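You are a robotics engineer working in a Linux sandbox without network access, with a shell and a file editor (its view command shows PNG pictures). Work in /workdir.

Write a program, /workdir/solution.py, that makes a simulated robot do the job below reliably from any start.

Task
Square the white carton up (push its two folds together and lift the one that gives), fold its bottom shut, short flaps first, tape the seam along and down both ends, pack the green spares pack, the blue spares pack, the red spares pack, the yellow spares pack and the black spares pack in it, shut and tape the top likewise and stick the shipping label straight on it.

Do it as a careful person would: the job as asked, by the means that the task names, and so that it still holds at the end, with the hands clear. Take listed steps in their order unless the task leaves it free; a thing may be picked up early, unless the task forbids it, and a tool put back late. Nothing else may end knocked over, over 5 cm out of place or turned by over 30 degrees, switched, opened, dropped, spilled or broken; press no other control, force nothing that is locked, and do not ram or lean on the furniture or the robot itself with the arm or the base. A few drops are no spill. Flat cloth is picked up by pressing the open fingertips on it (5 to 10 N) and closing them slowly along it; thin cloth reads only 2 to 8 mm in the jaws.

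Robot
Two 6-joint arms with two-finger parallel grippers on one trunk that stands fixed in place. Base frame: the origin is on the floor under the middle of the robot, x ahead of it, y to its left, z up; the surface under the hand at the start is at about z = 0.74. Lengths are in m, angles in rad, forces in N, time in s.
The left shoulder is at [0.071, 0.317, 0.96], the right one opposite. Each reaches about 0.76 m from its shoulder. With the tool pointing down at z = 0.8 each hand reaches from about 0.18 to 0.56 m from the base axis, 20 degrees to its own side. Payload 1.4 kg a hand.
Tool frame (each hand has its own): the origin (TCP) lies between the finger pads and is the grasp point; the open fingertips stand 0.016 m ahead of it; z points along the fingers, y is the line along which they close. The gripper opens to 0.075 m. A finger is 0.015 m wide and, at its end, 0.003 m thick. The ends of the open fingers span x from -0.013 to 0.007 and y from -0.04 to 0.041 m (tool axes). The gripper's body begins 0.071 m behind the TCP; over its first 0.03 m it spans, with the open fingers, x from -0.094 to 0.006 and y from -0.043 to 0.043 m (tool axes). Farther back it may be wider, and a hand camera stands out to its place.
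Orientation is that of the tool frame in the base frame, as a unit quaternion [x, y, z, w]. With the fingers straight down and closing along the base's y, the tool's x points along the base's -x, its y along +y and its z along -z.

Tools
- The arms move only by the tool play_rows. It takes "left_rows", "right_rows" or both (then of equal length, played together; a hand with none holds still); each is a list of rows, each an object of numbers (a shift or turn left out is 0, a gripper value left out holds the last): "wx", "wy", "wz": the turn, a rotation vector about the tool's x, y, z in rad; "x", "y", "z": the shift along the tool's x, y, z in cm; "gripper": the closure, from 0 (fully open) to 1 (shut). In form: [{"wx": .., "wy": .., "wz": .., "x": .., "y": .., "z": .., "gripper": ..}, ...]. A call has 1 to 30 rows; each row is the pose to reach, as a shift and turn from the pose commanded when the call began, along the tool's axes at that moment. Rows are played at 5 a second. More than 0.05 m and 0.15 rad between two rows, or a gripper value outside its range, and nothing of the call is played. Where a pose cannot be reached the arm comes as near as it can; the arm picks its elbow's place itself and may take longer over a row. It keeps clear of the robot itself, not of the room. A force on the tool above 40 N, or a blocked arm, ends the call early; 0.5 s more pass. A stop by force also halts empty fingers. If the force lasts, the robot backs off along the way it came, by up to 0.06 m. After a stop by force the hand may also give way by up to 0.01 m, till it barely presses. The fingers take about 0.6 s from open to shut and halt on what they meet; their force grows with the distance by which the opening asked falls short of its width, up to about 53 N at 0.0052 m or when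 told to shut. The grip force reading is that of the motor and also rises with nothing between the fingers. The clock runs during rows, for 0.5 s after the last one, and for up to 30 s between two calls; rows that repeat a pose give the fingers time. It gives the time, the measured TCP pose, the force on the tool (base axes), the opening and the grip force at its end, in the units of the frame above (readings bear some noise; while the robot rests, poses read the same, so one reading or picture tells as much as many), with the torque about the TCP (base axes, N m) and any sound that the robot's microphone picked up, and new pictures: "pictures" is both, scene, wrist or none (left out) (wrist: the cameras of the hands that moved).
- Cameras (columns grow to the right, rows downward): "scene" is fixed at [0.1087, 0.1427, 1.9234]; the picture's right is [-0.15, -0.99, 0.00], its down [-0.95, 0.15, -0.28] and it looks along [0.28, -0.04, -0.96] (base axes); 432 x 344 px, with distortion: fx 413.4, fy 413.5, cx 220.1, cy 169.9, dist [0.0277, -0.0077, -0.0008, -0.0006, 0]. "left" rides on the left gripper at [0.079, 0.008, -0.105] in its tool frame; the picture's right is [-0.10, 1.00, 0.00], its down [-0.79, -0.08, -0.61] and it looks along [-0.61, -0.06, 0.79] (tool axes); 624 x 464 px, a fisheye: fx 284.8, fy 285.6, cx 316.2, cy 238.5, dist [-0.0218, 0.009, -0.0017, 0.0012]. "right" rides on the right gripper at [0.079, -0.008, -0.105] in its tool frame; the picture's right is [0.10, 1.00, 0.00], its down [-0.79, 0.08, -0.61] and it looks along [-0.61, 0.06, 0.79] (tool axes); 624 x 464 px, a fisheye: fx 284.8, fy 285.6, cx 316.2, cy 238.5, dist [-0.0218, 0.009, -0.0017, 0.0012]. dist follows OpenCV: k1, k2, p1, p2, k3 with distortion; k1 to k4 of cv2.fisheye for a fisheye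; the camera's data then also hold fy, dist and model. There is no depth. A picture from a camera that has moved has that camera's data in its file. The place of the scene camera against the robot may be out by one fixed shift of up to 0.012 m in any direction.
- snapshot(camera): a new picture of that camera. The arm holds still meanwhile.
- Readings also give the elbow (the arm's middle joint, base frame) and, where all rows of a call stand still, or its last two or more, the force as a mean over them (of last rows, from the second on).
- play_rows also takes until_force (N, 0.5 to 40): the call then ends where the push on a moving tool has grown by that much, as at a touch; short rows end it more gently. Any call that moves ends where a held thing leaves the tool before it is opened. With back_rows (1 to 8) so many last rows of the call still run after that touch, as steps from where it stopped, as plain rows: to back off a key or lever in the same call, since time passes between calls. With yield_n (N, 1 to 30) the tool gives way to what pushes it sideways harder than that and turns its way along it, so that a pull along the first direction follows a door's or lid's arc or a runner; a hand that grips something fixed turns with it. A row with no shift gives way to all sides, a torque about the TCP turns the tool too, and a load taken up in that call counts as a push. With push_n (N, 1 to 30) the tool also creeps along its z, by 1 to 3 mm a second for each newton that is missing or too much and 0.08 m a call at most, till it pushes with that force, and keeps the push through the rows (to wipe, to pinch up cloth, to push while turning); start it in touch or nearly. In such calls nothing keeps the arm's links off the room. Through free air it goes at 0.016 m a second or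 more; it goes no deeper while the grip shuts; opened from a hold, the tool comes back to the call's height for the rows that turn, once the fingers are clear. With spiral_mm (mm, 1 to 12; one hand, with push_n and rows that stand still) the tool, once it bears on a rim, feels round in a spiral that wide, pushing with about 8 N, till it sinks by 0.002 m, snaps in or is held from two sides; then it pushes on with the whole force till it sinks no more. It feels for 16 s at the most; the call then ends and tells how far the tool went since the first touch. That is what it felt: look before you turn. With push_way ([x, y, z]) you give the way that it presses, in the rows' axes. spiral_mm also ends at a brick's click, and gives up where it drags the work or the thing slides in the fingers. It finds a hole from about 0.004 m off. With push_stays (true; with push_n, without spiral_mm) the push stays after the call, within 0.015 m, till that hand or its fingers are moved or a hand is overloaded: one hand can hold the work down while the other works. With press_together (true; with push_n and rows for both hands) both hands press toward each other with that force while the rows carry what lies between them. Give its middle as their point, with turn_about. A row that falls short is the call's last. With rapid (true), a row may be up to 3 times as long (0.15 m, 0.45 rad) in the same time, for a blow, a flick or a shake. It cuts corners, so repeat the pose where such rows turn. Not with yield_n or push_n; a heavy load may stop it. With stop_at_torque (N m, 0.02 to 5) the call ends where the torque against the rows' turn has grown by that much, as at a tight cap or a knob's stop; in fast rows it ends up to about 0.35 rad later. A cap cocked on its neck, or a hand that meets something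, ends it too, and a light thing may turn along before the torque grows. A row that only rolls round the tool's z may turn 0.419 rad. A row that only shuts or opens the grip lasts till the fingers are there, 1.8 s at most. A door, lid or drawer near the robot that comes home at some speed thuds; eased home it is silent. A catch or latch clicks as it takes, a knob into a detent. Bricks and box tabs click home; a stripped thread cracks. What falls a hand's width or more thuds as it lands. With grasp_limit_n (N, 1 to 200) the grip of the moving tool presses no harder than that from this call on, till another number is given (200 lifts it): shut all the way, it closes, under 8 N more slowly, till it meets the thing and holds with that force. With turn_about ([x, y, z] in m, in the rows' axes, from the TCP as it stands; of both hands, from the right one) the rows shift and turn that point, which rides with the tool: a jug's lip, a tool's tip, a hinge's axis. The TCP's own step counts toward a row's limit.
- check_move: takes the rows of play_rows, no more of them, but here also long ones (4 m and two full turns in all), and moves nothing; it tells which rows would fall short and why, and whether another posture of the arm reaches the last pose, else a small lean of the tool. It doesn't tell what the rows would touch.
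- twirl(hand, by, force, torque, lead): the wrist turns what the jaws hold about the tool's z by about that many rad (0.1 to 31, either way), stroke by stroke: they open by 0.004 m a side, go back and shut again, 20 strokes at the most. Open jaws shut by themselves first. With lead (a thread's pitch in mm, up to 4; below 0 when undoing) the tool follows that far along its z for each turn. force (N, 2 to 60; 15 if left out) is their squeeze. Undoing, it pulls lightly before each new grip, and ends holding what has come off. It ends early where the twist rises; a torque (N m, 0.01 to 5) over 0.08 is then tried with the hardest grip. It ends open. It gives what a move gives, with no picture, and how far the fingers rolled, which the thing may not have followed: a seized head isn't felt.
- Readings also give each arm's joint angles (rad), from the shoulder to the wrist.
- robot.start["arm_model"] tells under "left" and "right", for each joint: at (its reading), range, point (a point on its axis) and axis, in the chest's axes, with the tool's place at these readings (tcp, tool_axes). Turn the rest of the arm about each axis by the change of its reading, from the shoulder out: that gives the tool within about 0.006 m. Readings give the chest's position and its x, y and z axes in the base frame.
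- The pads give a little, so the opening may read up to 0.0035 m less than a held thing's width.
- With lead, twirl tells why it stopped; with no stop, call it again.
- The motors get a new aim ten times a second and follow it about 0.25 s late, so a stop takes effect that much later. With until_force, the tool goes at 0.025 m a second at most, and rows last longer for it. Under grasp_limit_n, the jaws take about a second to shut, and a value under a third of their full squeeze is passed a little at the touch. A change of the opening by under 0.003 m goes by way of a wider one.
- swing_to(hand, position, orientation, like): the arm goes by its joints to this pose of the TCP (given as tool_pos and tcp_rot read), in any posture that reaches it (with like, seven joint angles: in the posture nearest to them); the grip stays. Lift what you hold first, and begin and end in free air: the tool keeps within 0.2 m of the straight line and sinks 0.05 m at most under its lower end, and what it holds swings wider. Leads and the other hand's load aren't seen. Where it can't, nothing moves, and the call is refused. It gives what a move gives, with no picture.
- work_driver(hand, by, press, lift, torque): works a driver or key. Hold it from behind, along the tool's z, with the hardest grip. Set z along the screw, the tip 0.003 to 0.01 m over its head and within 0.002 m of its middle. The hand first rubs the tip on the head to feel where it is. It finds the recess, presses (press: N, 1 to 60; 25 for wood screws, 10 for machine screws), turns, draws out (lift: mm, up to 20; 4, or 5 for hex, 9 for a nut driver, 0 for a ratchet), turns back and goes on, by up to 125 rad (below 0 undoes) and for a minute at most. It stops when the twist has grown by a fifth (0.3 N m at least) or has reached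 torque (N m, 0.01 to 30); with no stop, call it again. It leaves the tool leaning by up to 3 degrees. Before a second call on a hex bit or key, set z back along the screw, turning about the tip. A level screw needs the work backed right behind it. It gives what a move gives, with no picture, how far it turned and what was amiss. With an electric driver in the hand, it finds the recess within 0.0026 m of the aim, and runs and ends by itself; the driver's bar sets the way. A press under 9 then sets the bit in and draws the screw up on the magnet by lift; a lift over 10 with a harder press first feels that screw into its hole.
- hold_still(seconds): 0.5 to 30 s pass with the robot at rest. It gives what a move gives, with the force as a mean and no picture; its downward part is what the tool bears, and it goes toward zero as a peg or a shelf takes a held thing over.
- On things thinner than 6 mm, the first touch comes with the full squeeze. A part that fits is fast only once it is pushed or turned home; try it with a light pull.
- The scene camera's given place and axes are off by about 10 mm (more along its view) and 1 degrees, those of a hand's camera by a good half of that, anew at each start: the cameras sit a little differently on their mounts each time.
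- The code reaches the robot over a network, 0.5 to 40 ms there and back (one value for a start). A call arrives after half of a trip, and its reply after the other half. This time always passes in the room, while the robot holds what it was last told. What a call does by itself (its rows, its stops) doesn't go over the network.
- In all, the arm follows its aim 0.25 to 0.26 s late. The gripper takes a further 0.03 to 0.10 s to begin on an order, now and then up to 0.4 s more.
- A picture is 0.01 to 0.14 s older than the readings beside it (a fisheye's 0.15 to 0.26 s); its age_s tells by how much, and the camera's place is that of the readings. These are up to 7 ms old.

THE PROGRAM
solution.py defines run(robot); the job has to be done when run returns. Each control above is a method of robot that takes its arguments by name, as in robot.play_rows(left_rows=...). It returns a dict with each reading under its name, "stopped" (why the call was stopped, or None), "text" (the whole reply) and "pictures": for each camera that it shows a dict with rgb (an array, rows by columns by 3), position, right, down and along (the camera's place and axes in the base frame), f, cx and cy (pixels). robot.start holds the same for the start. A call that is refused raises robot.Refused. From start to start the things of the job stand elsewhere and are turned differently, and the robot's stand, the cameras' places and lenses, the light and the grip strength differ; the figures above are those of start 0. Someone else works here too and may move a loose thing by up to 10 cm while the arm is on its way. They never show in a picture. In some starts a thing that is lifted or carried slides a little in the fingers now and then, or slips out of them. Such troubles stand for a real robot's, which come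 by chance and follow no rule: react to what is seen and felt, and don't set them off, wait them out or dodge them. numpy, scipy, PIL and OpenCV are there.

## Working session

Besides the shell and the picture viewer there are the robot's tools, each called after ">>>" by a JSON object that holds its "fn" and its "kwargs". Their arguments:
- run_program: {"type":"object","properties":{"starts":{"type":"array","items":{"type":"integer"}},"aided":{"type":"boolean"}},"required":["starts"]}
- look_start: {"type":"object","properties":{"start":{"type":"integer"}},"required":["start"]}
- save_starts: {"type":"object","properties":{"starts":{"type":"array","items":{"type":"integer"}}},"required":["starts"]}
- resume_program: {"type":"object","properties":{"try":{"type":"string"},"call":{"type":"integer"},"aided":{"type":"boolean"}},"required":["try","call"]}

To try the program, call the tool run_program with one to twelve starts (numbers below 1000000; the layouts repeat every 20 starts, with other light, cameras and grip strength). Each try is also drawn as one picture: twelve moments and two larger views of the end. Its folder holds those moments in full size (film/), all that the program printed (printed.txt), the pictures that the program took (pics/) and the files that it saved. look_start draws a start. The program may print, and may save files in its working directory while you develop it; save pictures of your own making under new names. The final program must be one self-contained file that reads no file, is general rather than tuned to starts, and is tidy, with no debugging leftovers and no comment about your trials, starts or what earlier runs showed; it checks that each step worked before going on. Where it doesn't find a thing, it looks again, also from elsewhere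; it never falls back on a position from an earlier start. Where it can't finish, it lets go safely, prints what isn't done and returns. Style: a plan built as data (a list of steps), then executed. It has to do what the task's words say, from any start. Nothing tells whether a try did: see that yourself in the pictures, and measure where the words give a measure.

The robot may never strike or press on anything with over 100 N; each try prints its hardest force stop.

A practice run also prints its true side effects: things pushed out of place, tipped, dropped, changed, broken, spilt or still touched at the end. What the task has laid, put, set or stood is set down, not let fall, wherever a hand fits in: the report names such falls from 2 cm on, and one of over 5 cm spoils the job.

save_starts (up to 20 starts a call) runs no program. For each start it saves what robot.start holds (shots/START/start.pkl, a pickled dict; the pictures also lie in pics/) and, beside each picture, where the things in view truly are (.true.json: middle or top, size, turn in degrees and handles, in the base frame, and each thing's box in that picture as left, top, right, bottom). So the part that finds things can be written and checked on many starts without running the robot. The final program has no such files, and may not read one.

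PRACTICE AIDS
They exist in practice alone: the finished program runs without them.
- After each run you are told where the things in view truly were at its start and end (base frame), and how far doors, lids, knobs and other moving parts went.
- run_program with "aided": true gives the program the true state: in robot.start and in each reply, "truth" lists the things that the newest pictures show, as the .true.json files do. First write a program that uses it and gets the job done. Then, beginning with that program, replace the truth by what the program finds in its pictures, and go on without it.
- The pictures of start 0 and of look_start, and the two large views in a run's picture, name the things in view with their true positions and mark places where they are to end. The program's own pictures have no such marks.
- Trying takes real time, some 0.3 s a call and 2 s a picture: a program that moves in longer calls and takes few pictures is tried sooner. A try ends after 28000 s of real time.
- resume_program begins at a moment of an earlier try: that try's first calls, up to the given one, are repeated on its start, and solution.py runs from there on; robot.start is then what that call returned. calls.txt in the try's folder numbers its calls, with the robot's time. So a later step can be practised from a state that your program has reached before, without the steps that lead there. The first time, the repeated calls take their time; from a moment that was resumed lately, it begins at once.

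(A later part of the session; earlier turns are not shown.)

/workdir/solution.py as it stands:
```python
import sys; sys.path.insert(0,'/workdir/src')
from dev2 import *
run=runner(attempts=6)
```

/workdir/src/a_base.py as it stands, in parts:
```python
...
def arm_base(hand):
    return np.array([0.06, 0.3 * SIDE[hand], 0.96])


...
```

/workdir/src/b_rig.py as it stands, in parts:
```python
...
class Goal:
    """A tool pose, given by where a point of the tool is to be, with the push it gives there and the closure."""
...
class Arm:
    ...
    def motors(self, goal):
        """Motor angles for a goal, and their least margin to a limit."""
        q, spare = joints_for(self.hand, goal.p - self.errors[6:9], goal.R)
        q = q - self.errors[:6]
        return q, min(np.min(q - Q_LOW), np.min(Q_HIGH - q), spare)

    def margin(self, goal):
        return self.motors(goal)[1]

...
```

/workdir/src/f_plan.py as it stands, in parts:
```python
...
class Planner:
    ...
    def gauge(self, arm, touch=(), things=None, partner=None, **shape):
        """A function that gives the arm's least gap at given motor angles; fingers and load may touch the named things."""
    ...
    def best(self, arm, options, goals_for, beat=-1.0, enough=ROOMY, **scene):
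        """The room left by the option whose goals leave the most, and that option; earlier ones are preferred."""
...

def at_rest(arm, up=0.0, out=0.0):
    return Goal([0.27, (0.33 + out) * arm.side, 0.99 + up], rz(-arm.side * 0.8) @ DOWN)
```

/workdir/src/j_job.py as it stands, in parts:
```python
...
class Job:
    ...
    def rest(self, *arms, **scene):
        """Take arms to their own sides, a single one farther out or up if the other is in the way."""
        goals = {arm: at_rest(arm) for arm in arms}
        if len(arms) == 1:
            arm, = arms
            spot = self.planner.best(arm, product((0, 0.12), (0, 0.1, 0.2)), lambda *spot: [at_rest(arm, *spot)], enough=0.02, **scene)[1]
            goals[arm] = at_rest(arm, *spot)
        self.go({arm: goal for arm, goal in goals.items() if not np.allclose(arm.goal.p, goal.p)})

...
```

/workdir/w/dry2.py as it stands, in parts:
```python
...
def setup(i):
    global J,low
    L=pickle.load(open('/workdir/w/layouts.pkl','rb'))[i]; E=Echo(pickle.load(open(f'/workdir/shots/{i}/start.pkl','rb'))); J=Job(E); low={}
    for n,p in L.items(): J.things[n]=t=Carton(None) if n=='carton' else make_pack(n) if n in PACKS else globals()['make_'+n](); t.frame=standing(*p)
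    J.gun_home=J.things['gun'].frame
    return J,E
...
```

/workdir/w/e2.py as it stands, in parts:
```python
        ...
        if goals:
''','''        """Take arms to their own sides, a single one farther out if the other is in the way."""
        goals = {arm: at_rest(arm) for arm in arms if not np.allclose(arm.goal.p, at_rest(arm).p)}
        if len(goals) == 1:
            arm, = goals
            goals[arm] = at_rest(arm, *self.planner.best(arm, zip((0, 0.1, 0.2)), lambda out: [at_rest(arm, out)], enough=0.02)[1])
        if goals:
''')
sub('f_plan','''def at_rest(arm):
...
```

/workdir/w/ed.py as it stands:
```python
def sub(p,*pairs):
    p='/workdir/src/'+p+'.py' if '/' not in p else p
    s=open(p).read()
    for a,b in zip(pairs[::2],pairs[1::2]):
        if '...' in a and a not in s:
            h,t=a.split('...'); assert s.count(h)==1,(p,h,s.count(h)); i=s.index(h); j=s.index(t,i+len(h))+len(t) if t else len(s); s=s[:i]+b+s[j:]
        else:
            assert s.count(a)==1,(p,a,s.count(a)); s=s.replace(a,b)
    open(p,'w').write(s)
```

```bash
cd /workdir/w; cat > t1.py <<'E'
import sys; sys.argv=['x']
from dry2 import *
J,E=setup(8)
a=J.right
for x in (0.27,0.2,0.12,0.05):
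  for y in (0.33,0.43,0.52,0.6):
    print(x,y,[ (z,yaw,round(a.margin(Goal([x,-y,z],rz(yaw)@DOWN)),2)) for z in (0.96,0.99,1.03) for yaw in (0.8,0)])
print(arm_base('right'))
E
python t1.py; sed -n 1,286p ../src/k_table.py
```

```text
0.27 0.33 [(0.96, 0.8, np.float64(0.29)), (0.96, 0, np.float64(0.29)), (0.99, 0.8, np.float64(0.17)), (0.99, 0, np.float64(0.17)), (1.03, 0.8, np.float64(0.01)), (1.03, 0, np.float64(0.01))]
0.27 0.43 [(0.96, 0.8, np.float64(0.29)), (0.96, 0, np.float64(0.29)), (0.99, 0.8, np.float64(0.17)), (0.99, 0, np.float64(0.17)), (1.03, 0.8, np.float64(0.01)), (1.03, 0, np.float64(0.01))]
0.27 0.52 [(0.96, 0.8, np.float64(0.28)), (0.96, 0, np.float64(0.26)), (0.99, 0.8, np.float64(0.17)), (0.99, 0, np.float64(0.14)), (1.03, 0.8, np.float64(0.0)), (1.03, 0, np.float64(-0.02))]
0.27 0.6 [(0.96, 0.8, np.float64(0.23)), (0.96, 0, np.float64(0.18)), (0.99, 0.8, np.float64(0.11)), (0.99, 0, np.float64(0.05)), (1.03, 0.8, np.float64(-0.06)), (1.03, 0, np.float64(-0.14))]
0.2 0.33 [(0.96, 0.8, np.float64(0.21)), (0.96, 0, np.float64(0.24)), (0.99, 0.8, np.float64(0.1)), (0.99, 0, np.float64(0.12)), (1.03, 0.8, np.float64(-0.05)), (1.03, 0, np.float64(-0.03))]
0.2 0.43 [(0.96, 0.8, np.float64(0.25)), (0.96, 0, np.float64(0.28)), (0.99, 0.8, np.float64(0.13)), (0.99, 0, np.float64(0.16)), (1.03, 0.8, np.float64(-0.02)), (1.03, 0, np.float64(0.0))]
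0.2 0.52 [(0.96, 0.8, np.float64(0.29)), (0.96, 0, np.float64(0.29)), (0.99, 0.8, np.float64(0.17)), (0.99, 0, np.float64(0.17)), (1.03, 0.8, np.float64(0.01)), (1.03, 0, np.float64(0.01))]
0.2 0.6 [(0.96, 0.8, np.float64(0.25)), (0.96, 0, np.float64(0.24)), (0.99, 0.8, np.float64(0.16)), (0.99, 0, np.float64(0.12)), (1.03, 0.8, np.float64(-0.01)), (1.03, 0, np.float64(-0.05))]
0.12 0.33 [(0.96, 0.8, np.float64(0.02)), (0.96, 0, np.float64(0.07)), (0.99, 0.8, np.float64(-0.08)), (0.99, 0, np.float64(-0.03)), (1.03, 0.8, np.float64(-0.21)), (1.03, 0, np.float64(-0.17))]
0.12 0.43 [(0.96, 0.8, np.float64(0.14)), (0.96, 0, np.float64(0.21)), (0.99, 0.8, np.float64(0.03)), (0.99, 0, np.float64(0.09)), (1.03, 0.8, np.float64(-0.12)), (1.03, 0, np.float64(-0.06))]
0.12 0.52 [(0.96, 0.8, np.float64(0.13)), (0.96, 0, np.float64(0.29)), (0.99, 0.8, np.float64(0.13)), (0.99, 0, np.float64(0.17)), (1.03, 0.8, np.float64(-0.01)), (1.03, 0, np.float64(0.01))]
0.12 0.6 [(0.96, 0.8, np.float64(0.0)), (0.96, 0, np.float64(0.28)), (0.99, 0.8, np.float64(0.0)), (0.99, 0, np.float64(0.16)), (1.03, 0.8, np.float64(0.0)), (1.03, 0, np.float64(-0.01))]
0.05 0.33 [(0.96, 0.8, np.float64(-0.24)), (0.96, 0, np.float64(-0.14)), (0.99, 0.8, np.float64(-0.31)), (0.99, 0, np.float64(-0.22)), (1.03, 0.8, np.float64(-0.41)), (1.03, 0, np.float64(-0.34))]
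0.05 0.43 [(0.96, 0.8, np.float64(-0.11)), (0.96, 0, np.float64(0.14)), (0.99, 0.8, np.float64(-0.11)), (0.99, 0, np.float64(0.03)), (1.03, 0.8, np.float64(-0.19)), (1.03, 0, np.float64(-0.12))]
0.05 0.52 [(0.96, 0.8, np.float64(-0.21)), (0.96, 0, np.float64(0.28)), (0.99, 0.8, np.float64(-0.21)), (0.99, 0, np.float64(0.16)), (1.03, 0.8, np.float64(-0.21)), (1.03, 0, np.float64(-0.0))]
0.05 0.6 [(0.96, 0.8, np.float64(-0.24)), (0.96, 0, np.float64(0.29)), (0.99, 0.8, np.float64(-0.24)), (0.99, 0, np.float64(0.17)), (1.03, 0.8, np.float64(-0.24)), (1.03, 0, np.float64(0.01))]
[ 0.06 -0.3   0.96]
from j_job import *

# What is looked for at first: by which hand, and between which corners.
SOUGHT = {"sheet": ("left", (0.48, -0.3), (0.9, 0.45)), "feeder": ("right", (0.22, -0.68), (0.82, -0.05)),
          "gun": ("right", (0.12, -0.58), (0.6, 0)), **dict.fromkeys(PACKS, ("left", (0.12, -0.1), (0.85, 0.78))),
          "table": ("right", (0.38, -0.15), (0.73, 0.25))}
# Gaps wished for round the tape gun, the widest first: to other things, to the work, and for the hand that takes it.
GUN_GAPS = np.array([(35, 35, 12), (25, 15, 12), (25, 0, 12), (15, 0, 7), (20, -15, 7), (4, -15, 6), (4, -30, 4)]) / 1000


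def calibrate(job):
    """Find the flat carton, and from many views of it how the arms and their cameras are off."""
    job.things["unseen"] = UNSEEN
    job.rest(*job.arms)
    for y, swing in ((0.05, 20), (0.15, 0), (-0.05, 40)):
        views = job.eyes.look(job.arms, np.array([0.42, y, TABLE]), 0.42, 55, swing)
        match, frame = max((search([view], FLAT_PATTERN, (0.17, -0.25), (0.62, 0.35), rad(range(-42, 43, 6))) for view in views), key=lambda found: found[0])
        if match > 0.6:
            break
    else:
        raise Trouble("the flat carton is not to be seen")
    carton = Carton(frame.then(-Y * FLAT_MIDDLE))
    for arm in job.arms:
        job.rest(job.rig.other(arm))
        for goal in job.planner.varied_views(arm, frame(Y * 0.04 * arm.side), 7):
            job.go({arm: goal})
            views.append(job.eyes.view(arm))
    if job.eyes.calibrate(views, [carton], WIDE)[0] < 60 * len(views):
        raise Trouble("the views of the flat carton do not agree")
    job.things["carton"], job.first_views = carton, views


def survey(job):
    """Find everything else on the table, and refine the calibration on all of it."""
    makers = {"table": make_table, "sheet": make_sheet, "feeder": make_feeder, "gun": make_gun}
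    views, found = list(job.first_views), {}
    for arm, (x, y) in product(job.arms[::-1], ((0.55, 0.3), (0.4, 0.45))):
        job.rest(job.rig.other(arm))
        views += job.eyes.look([arm], np.array([x, y * arm.side, TABLE]), 0.38, 65)
    for name, (hand, low, high) in SOUGHT.items():
        found[name] = make_pack(name) if name in PACKS else makers[name]()
        targets = list(product((0.7, 0.3), repeat=2))
        while not job.eyes.spot(found[name], views, low, high):
            if not targets:
                raise Trouble(f"the {name} is not to be seen")
            arm = getattr(job, hand)
            job.rest(job.rig.other(arm))
            views += job.eyes.look([arm], np.r_[low + np.subtract(high, low) * targets.pop(), TABLE], 0.38, 60)
    job.things.update(found)
    del job.things["unseen"]
    job.rest(job.left)
    views += job.eyes.find(job.right, "feeder")
    job.eyes.calibrate(views, [thing for thing in job.things.values() if thing.outlines], CLOSE)
    job.gun_home = job.things["gun"].frame
    job.layout.choose_stations()
    job.layout.choose_station("label", {"gun": job.things["gun"]}, [label_knack(job.things["feeder"])])


def drawing_way(job, arm, name):
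    """The best shift by which to slide a thing into easier reach (None if none is clear), and whether it can be grasped there."""
    thing = job.things[name]
    others, balls = [box for other in job.things if other != name for box in job.things[other].boxes()], thing.balls()
    grasps, toward = (pack_grasps(thing, FAR_TILTS), arm_base(arm.hand)) if name in PACKS else (gun_grasps(thing.lie), [0.4, 0.18 * arm.side, 0])
    frame, homeward = thing.frame, unit((toward - thing.frame.p) * [1, 1, 0])
    leeway = max(0.003 - box_gaps(frame.balls(balls), others).min(), 0)

    def worth(shift):
        end = Frame(frame.p + shift, frame.R)
        gaps = [box_gaps(frame.toward(end, share).balls(balls), others).min() for share in np.linspace(0.2, 1, 5)]
        gap = min(gaps) + leeway if job.layout.on_table(thing, end) else 0
        graspable = any(job.usable(arm, name, end, grasps, 0.02))
        return min(gap, 0.008), graspable, min(gap, 0.015), shift @ homeward - np.linalg.norm(shift) * (1.5 if graspable else 0)

    shift = max((rz(rad(bearing)) @ homeward * length for bearing in range(-75, 76, 15) for length in (0.025, 0.045, 0.07, 0.1, 0.14)), key=worth)
    gap, graspable, *_ = worth(shift)
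    return (shift, graspable) if gap > 0 else (None, False)


def draw_near(job, arm, name):
    """Slide a pack or the tape gun into easier reach under the fingertips; tells whether there is a clear way for that."""
    thing = job.things[name]
    job.eyes.find(arm, name)
    frame, shift = thing.frame, drawing_way(job, arm, name)[0]
    if shift is None:
        return False
    if name in PACKS:
        tipping = lambda spot: np.max(np.abs(frame.local(spot + 0.7 * thing.size[2] * unit(shift)))[:2] - thing.size[:2] / 2)
        spots = sorted(frame(grid((0, 0.25, -0.25), (0, 0.12, -0.12, 0.24, -0.24), 1).reshape(-1, 3) * thing.size), key=tipping)
        options, enough = product(spots, product(range(15, 46, 5), (0,), (0, 100, -100))), 0.01
    else:
        options, enough = product([frame([*GUN_LIES[thing.lie](ROLL)[:2], thing.height])], DAB_STYLES), ROOMY
    keys = lambda spot, style: [dabbing(arm, spot + shift * k, style, up) for k in (0, 1) for up in (0, 0.03)]
    spot, style = job.planner.choose(arm, f"reach the {name}", options, keys, enough=enough, touch=[name], width=0.015)
    start, end = (dabbing(arm, spot + shift * k, style, 0, 6) for k in (0, 1))
    pull = start.push + 0.45 * (6 + thing.weight) * unit(shift)
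    job.go({arm: dabbing(arm, spot, style, 0.03, grip=1 if style[2] else 0.8)})
    job.move({arm: [dabbing(arm, spot, style), start, start.but(push=pull), end.but(push=pull), end,
                    dabbing(arm, spot + shift, style), dabbing(arm, spot + shift, style, 0.03)]}, speed=0.05)
    thing.frame = Frame(frame.p + shift, frame.R)
    job.eyes.find(arm, name)
    return True


def bring_gun(job, place, near_enough=0.0):
    """Bring the tape gun to a place, tipping it onto its proper side and taking it anew as often as need be; tells whether it lies there."""
    gun, ends = job.things["gun"], [-ROLL, ROLL]
    for _ in range(7):
        off = np.linalg.norm(gun.frame(ends) - place(ends), axis=1).max() if gun.lie == "side" else np.inf
        if off < 0.025:
            return True
        if gun.lie == "side" and job.carry(job.right, "gun", [place], gun_grasps()):
            job.eyes.confirm(job.right, "gun")
            continue
        if off < near_enough:
            break
        lean = tipped(gun.lie)
        stages = [frame.then(lean.p, lean.R) for frame in places_near(place, np.arange(0.2, 0.66, 0.03), np.arange(-0.5, 0.6, 0.03), range(0, 360, 20), 0.1)]
        for room, arm in product((0.008, 0), job.arms[::-1]):
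            if job.carry(arm, "gun", job.layout.free_places("gun", stages, 0.025), gun_grasps(gun.lie), room):
                job.eyes.find(arm, "gun")
                break
        else:
            arm = job.left if gun.frame(gun.centre)[1] > 0.1 else job.right
            job.rest(job.rig.other(arm))
            if not draw_near(job, arm, "gun"):
                break
    return False


def ready_gun(job):
    """See that the tape gun lies aside, turned so that it can be taken up for taping."""
    arm, gun = job.right, job.things["gun"]
    cartons = [Carton(job.layout.stations[name].frame, STATIONS[name][0], shut=90) for name in ("bottom", "top")]
    handy = lambda frame, room: all(any(job.usable(arm, "gun", frame, [taping_grasp(carton.stance)], room, carton=carton)) for carton in cartons)
    if gun.lie != "side":
        bring_gun(job, job.gun_home)
    if (job.carton.stance != "flat" or job.layout.spare(gun) > 0) and handy(gun.frame, 0.005):
        return
    for apart, spare, room in GUN_GAPS:
        places = places_near(gun.frame, np.arange(0.16, 0.62, 0.015), np.arange(-0.6, -0.1, 0.015), range(-150, 151, 10))
        if job.carry(arm, "gun", (frame for frame in job.layout.free_places("gun", places, apart, spare) if handy(frame, room)), gun_grasps()):
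            return
    raise Trouble("there is no place to lay the tape gun aside")


def stowing_grasps(job, pack, berth, carton):
    """The grasps in which a pack goes to a berth, the roomiest first."""
    arm, knack, walls = job.left, stow_knack(pack, berth), Carton(carton.frame, "upright")
    walls.hollow = True
    gap = job.planner.gauge(arm, ["carton"], {**job.layout.fixtures(), "carton": walls}, (), **knack.shape)
    rated = [(job.planner.rate(arm, knack.keys(arm, carton, grasp), gap, 0.005), grasp) for grasp, in knack.styles]
    return [grasp for room, grasp in sorted(rated, key=lambda pair: -min(pair[0], 0.012)) if room > 0.005]


def pack_places(job, colour, grasps, spare, carton):
    """Free places from which a pack can be taken in one of these grasps while the carton stands open."""
    places = places_near(job.things[colour].frame, np.arange(0.18, 0.66, 0.025), np.arange(0.1, 0.76, 0.025), range(0, 180, 30))
    return (frame for frame in job.layout.free_places(colour, places, 0.03, spare) if any(job.usable(job.left, colour, frame, grasps, 0.018, open_carton=carton)))


def free_up(job, colour, spare, carton):
    """Make a pack that cannot be grasped easier to get at, by sliding it or by moving one that is in its way; tells whether that can be done."""
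    arm, pack = job.left, job.things[colour]
    apart, reach = lambda frame: np.linalg.norm(frame.p - pack.frame.p), lambda frame: np.linalg.norm(frame.p - arm_base(arm.hand))
    others = {other: job.things[other].frame for other in set(PACKS) & set(job.things) - {colour}}
    in_way = [other for other, frame in others.items() if apart(frame) < (0.2 if reach(frame) < reach(pack.frame) + 0.02 else 0.1)]
    for other in () if drawing_way(job, arm, colour)[1] else sorted(in_way, key=lambda other: reach(others[other])):
        grasps = pack_grasps(job.things[other], FAR_TILTS)
        places = (frame for frame in pack_places(job, other, grasps[:2], spare, carton) if apart(frame) > 0.21)
        if job.carry(arm, other, places, grasps) if any(job.usable(arm, other, others[other], grasps)) else draw_near(job, arm, other):
            return True
    return draw_near(job, arm, colour)


def make_room(job):
    """Bring each pack to where it is out of the way, and can be grasped or drawn near past the open carton."""
    job.gun_place = job.things["gun"].frame
    job.layout.choose_stations(gun=job.things["gun"])
    arm, carton = job.left, job.layout.stations["pack"]

    def lies_well(colour, spare):
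        pack = job.things[colour]
        return job.layout.spare(pack) > spare / 2 and (carton.frame.local(pack.frame.p)[1] > HALF_LENGTH + 0.04 or any(
            job.usable(arm, colour, pack.frame, pack_grasps(pack, FAR_TILTS), max(spare / 2, 0.008), open_carton=carton)))

    for spare in (0.022, 0.022, 0.022, 0.012, 0.004, -0.01, -0.04):
        amiss = [colour for colour in PACKS if not lies_well(colour, spare)]
        if not amiss:
            return
        for colour in sorted(amiss, key=lambda colour: np.linalg.norm(job.things[colour].frame.p - arm_base(arm.hand))):
            grasps = pack_grasps(job.things[colour], FAR_TILTS)
            for _ in range(4):
                if any(job.usable(arm, colour, job.things[colour].frame, grasps)) or not free_up(job, colour, max(spare, 0), carton):
                    break
            if not lies_well(colour, spare):
                wishes = stowing_grasps(job, job.things[colour], BERTHS[colour], carton)[:4], grasps[:8]
                job.carry(arm, colour, chain(*(pack_places(job, colour, wish, max(spare, 0), carton) for wish in wishes)), grasps)
    raise Trouble("the packs cannot be got out of the way")


def bring_to_hand(job, colour, grasps):
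    """Gives one of these grasps in which a pack can be taken, once it or the packs round it have been moved as needed."""
    arm, pack = job.left, job.things[colour]
    for _ in range(8):
        for grasp in job.usable(arm, colour, pack.frame, grasps):
            return grasp
        if not job.carry(arm, colour, pack_places(job, colour, grasps[:4], -1, job.carton), pack_grasps(pack, FAR_TILTS)):
            free_up(job, colour, -1, job.carton)
    raise Trouble(f"the {colour} pack cannot be taken up for packing")


def free_berths(job, colour):
    """Berths for a pack, each on top of whatever lies there: those that bear it and keep it low first, and of these its own."""
    length, width, height = job.things[colour].size
    rated = []
    for x, y, _, lean in (BERTHS[colour], *SPARE_BERTHS):
        sole = patch(width / 2, length / 2, x, y)
        ground = np.zeros(len(sole))
        for pack in job.stowed.values():
            ground = np.maximum(ground, (np.abs(pack.frame.local(sole)) < pack.size / 2)[:, :2].all(1) * (pack.frame(pack.size)[2] - FLOOR))
        level = ground.max()
        unfit = np.mean(ground > level - 0.005) < 0.55 or job.blocked.count((x, y)) > 1
        rated.append((unfit, max(level + height, 0.056), (x, y, level, lean)))
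    return [berth for *_, berth in sorted(rated, key=lambda each: each[:2])]


def is_stowed(job, colour):
    """Look for a pack in the open carton, and note how it lies there."""
    tops = {round(pack.frame(pack.size)[2], 3) for other, pack in job.stowed.items() if other != colour}
    pack = job.eyes.find_inside(job.left, colour, {FLOOR} | tops)
    if pack:
        job.stowed[colour] = pack
        job.things.pop(colour, None)
    return bool(pack)


def stow(job, colour):
    """Set a pack down in the open carton."""
    if colour not in job.things:
        return
    arm, pack = job.left, job.things[colour]
    job.rest(job.right)
    for other in list(job.stowed) if job.retrying and job.blocked else ():
        is_stowed(job, other)
    for berth in free_berths(job, colour):
        grasps = stowing_grasps(job, pack, berth, job.carton)
        if grasps:
            break
    grasp = bring_to_hand(job, colour, grasps)
    job.take(arm, colour, grasp)
    job.eyes.find_carton([job.right])
    job.rest(job.right)
    above, *down = stowing(job.carton, pack, berth, grasp)
    job.go({arm: above}, speed=0.16)
    try:
        job.move({arm: down}, speed=0.07)
        job.check_grip(arm, colour, pack.width)
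        if job.above_goal(arm) > 0.012:
            job.blocked.append(berth[:2])
            raise Trouble(f"the {colour} pack does not go down to its berth")
        job.part_with(arm, Frame(np.add(berth[:3], UP * FLOOR), rz(np.pi / 2)))
        job.stowed[colour], job.blocked = job.things.pop(colour), []
        job.move({arm: arm.goal.but(grip=closure_for(pack.width + 0.008))}, rest=3)
    finally:
        job.move({arm: above}, speed=0.1)


def recover(job):
    """Let go safely, and find whatever has slipped from a hand."""
    job.let_go()
    for name in list(job.fallen):
        arm = job.left if job.things[name].frame.p[1] > -0.03 else job.right
        try:
            job.eyes.find(arm, name)
        except Trouble:
            if not (name in PACKS and job.carton.stance == "upright" and is_stowed(job, name)):
                job.rest(arm)
                job.eyes.find(job.rig.other(arm), name)
        job.fallen.remove(name)
    job.rest(*job.arms)


def return_gun(job):
    """Lay the tape gun back where it was found."""
    if not bring_gun(job, job.gun_home):
        raise Trouble("the tape gun is not back at its place")
```

```bash
cd /workdir/w; grep -n "at_rest" ../src/*.py; cat > e1.py <<'E'
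from ed import *
sub('f_plan','''def at_rest(arm, up=0.0, out=0.0):
    return Goal([0.27, (0.33 + out) * arm.side, 0.99 + up], rz(-arm.side * 0.8) @ DOWN)''','''def at_rest(arm, swing=0):
    outward = rz(arm.side * rad(swing))
    return Goal(arm_base(arm.hand) + outward @ [0.21, 0.03 * arm.side, 0.03], outward @ rz(-arm.side * 0.8) @ DOWN)''')
sub('j_job','''        """Take arms to their own sides, a single one farther out or up if the other is in the way."""
        goals = {arm: at_rest(arm) for arm in arms}
        if len(arms) == 1:
            arm, = arms
            spot = self.planner.best(arm, product((0, 0.12), (0, 0.1, 0.2)), lambda *spot: [at_rest(arm, *spot)], enough=0.02, **scene)[1]
            goals[arm] = at_rest(arm, *spot)
''','''        """Take arms to their own sides, a single one farther out if the other is in the way."""
        goals = {arm: at_rest(arm) for arm in arms}
        if len(arms) == 1:
            arm, = arms
            swing = self.planner.best(arm, zip((0, 25, 50, 75)), lambda swing: [at_rest(arm, swing)], enough=0.02, **scene)[1]
            goals[arm] = at_rest(arm, *swing)
''')
E
python e1.py; cat > t1.py <<'E'
import sys; sys.argv=['x']
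from dry2 import *
J,E=setup(8)
for a in J.arms:
    print([(s,round(float(a.margin(at_rest(a,s))),2), round(float(J.planner.gauge(a,partner=())(a.motors(at_rest(a,s))[0])),3)) for s in (0,25,50,75)], at_rest(a).p)
J.rest(*J.arms); print(E.n); J.rest(*J.arms); J.rest(J.left); print(E.n)
E
python t1.py
```

```text
../src/f_plan.py:176:def at_rest(arm, up=0.0, out=0.0):
../src/j_job.py:31:        goals = {arm: at_rest(arm) for arm in arms}
../src/j_job.py:34:            spot = self.planner.best(arm, product((0, 0.12), (0, 0.1, 0.2)), lambda *spot: [at_rest(arm, *spot)], enough=0.02, **scene)[1]
../src/j_job.py:35:            goals[arm] = at_rest(arm, *spot)
[(0, 0.17, 0.114), (25, 0.17, 0.113), (50, 0.17, 0.075), (75, 0.17, 0.079)] [0.27 0.33 0.99]
[(0, 0.17, 0.114), (25, 0.17, 0.049), (50, 0.17, -0.05), (75, 0.17, -0.103)] [ 0.27 -0.33  0.99]
1
1
```

```bash
cd /workdir/w; timeout 560 python dry2.py > dry2.out 2>&1; grep -c DONE dry2.out; grep FAIL dry2.out; cut -c1-330 dry2.out | grep -v DONE
```

```text
20
   
   
   clamp:109 r hit 0.001; clamp:111 r hit 0.002; slide:161 r box 0.0
   slide:161 r box 0.0; peel_label:16 r hit -0.007
   
   
   roll:290 r hit 0.002; slide:161 r box 0.001; peel_label:16 r hit -0.004
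   peel_label:16 r hit -0.009
   peel_label:16 r hit -0.008
   unclamp:116 r hit -0.01; run_gun:331 r hit -0.003; roll:290 r hit 0.0; slide:161 r m 0.012; slide:161 r box 0.0; unclamp:116 r m 0.012; peel_label:16 r hit 0.001
   peel_label:16 r hit -0.008
   
   
   slide:161 r box 0.003; peel_label:16 r hit -0.009
   unclamp:116 l hit 0.003
   slide:161 r box -0.021
   slide:161 r box -0.011
   
   
   
```

```bash
cd /workdir/w; python build.py; wc -l ../solution.py; cp ../solution.py /workdir/w/sol_b1.py
```

```text
lines 2534 longest 165 twice set() unused []
2534 ../solution.py
```

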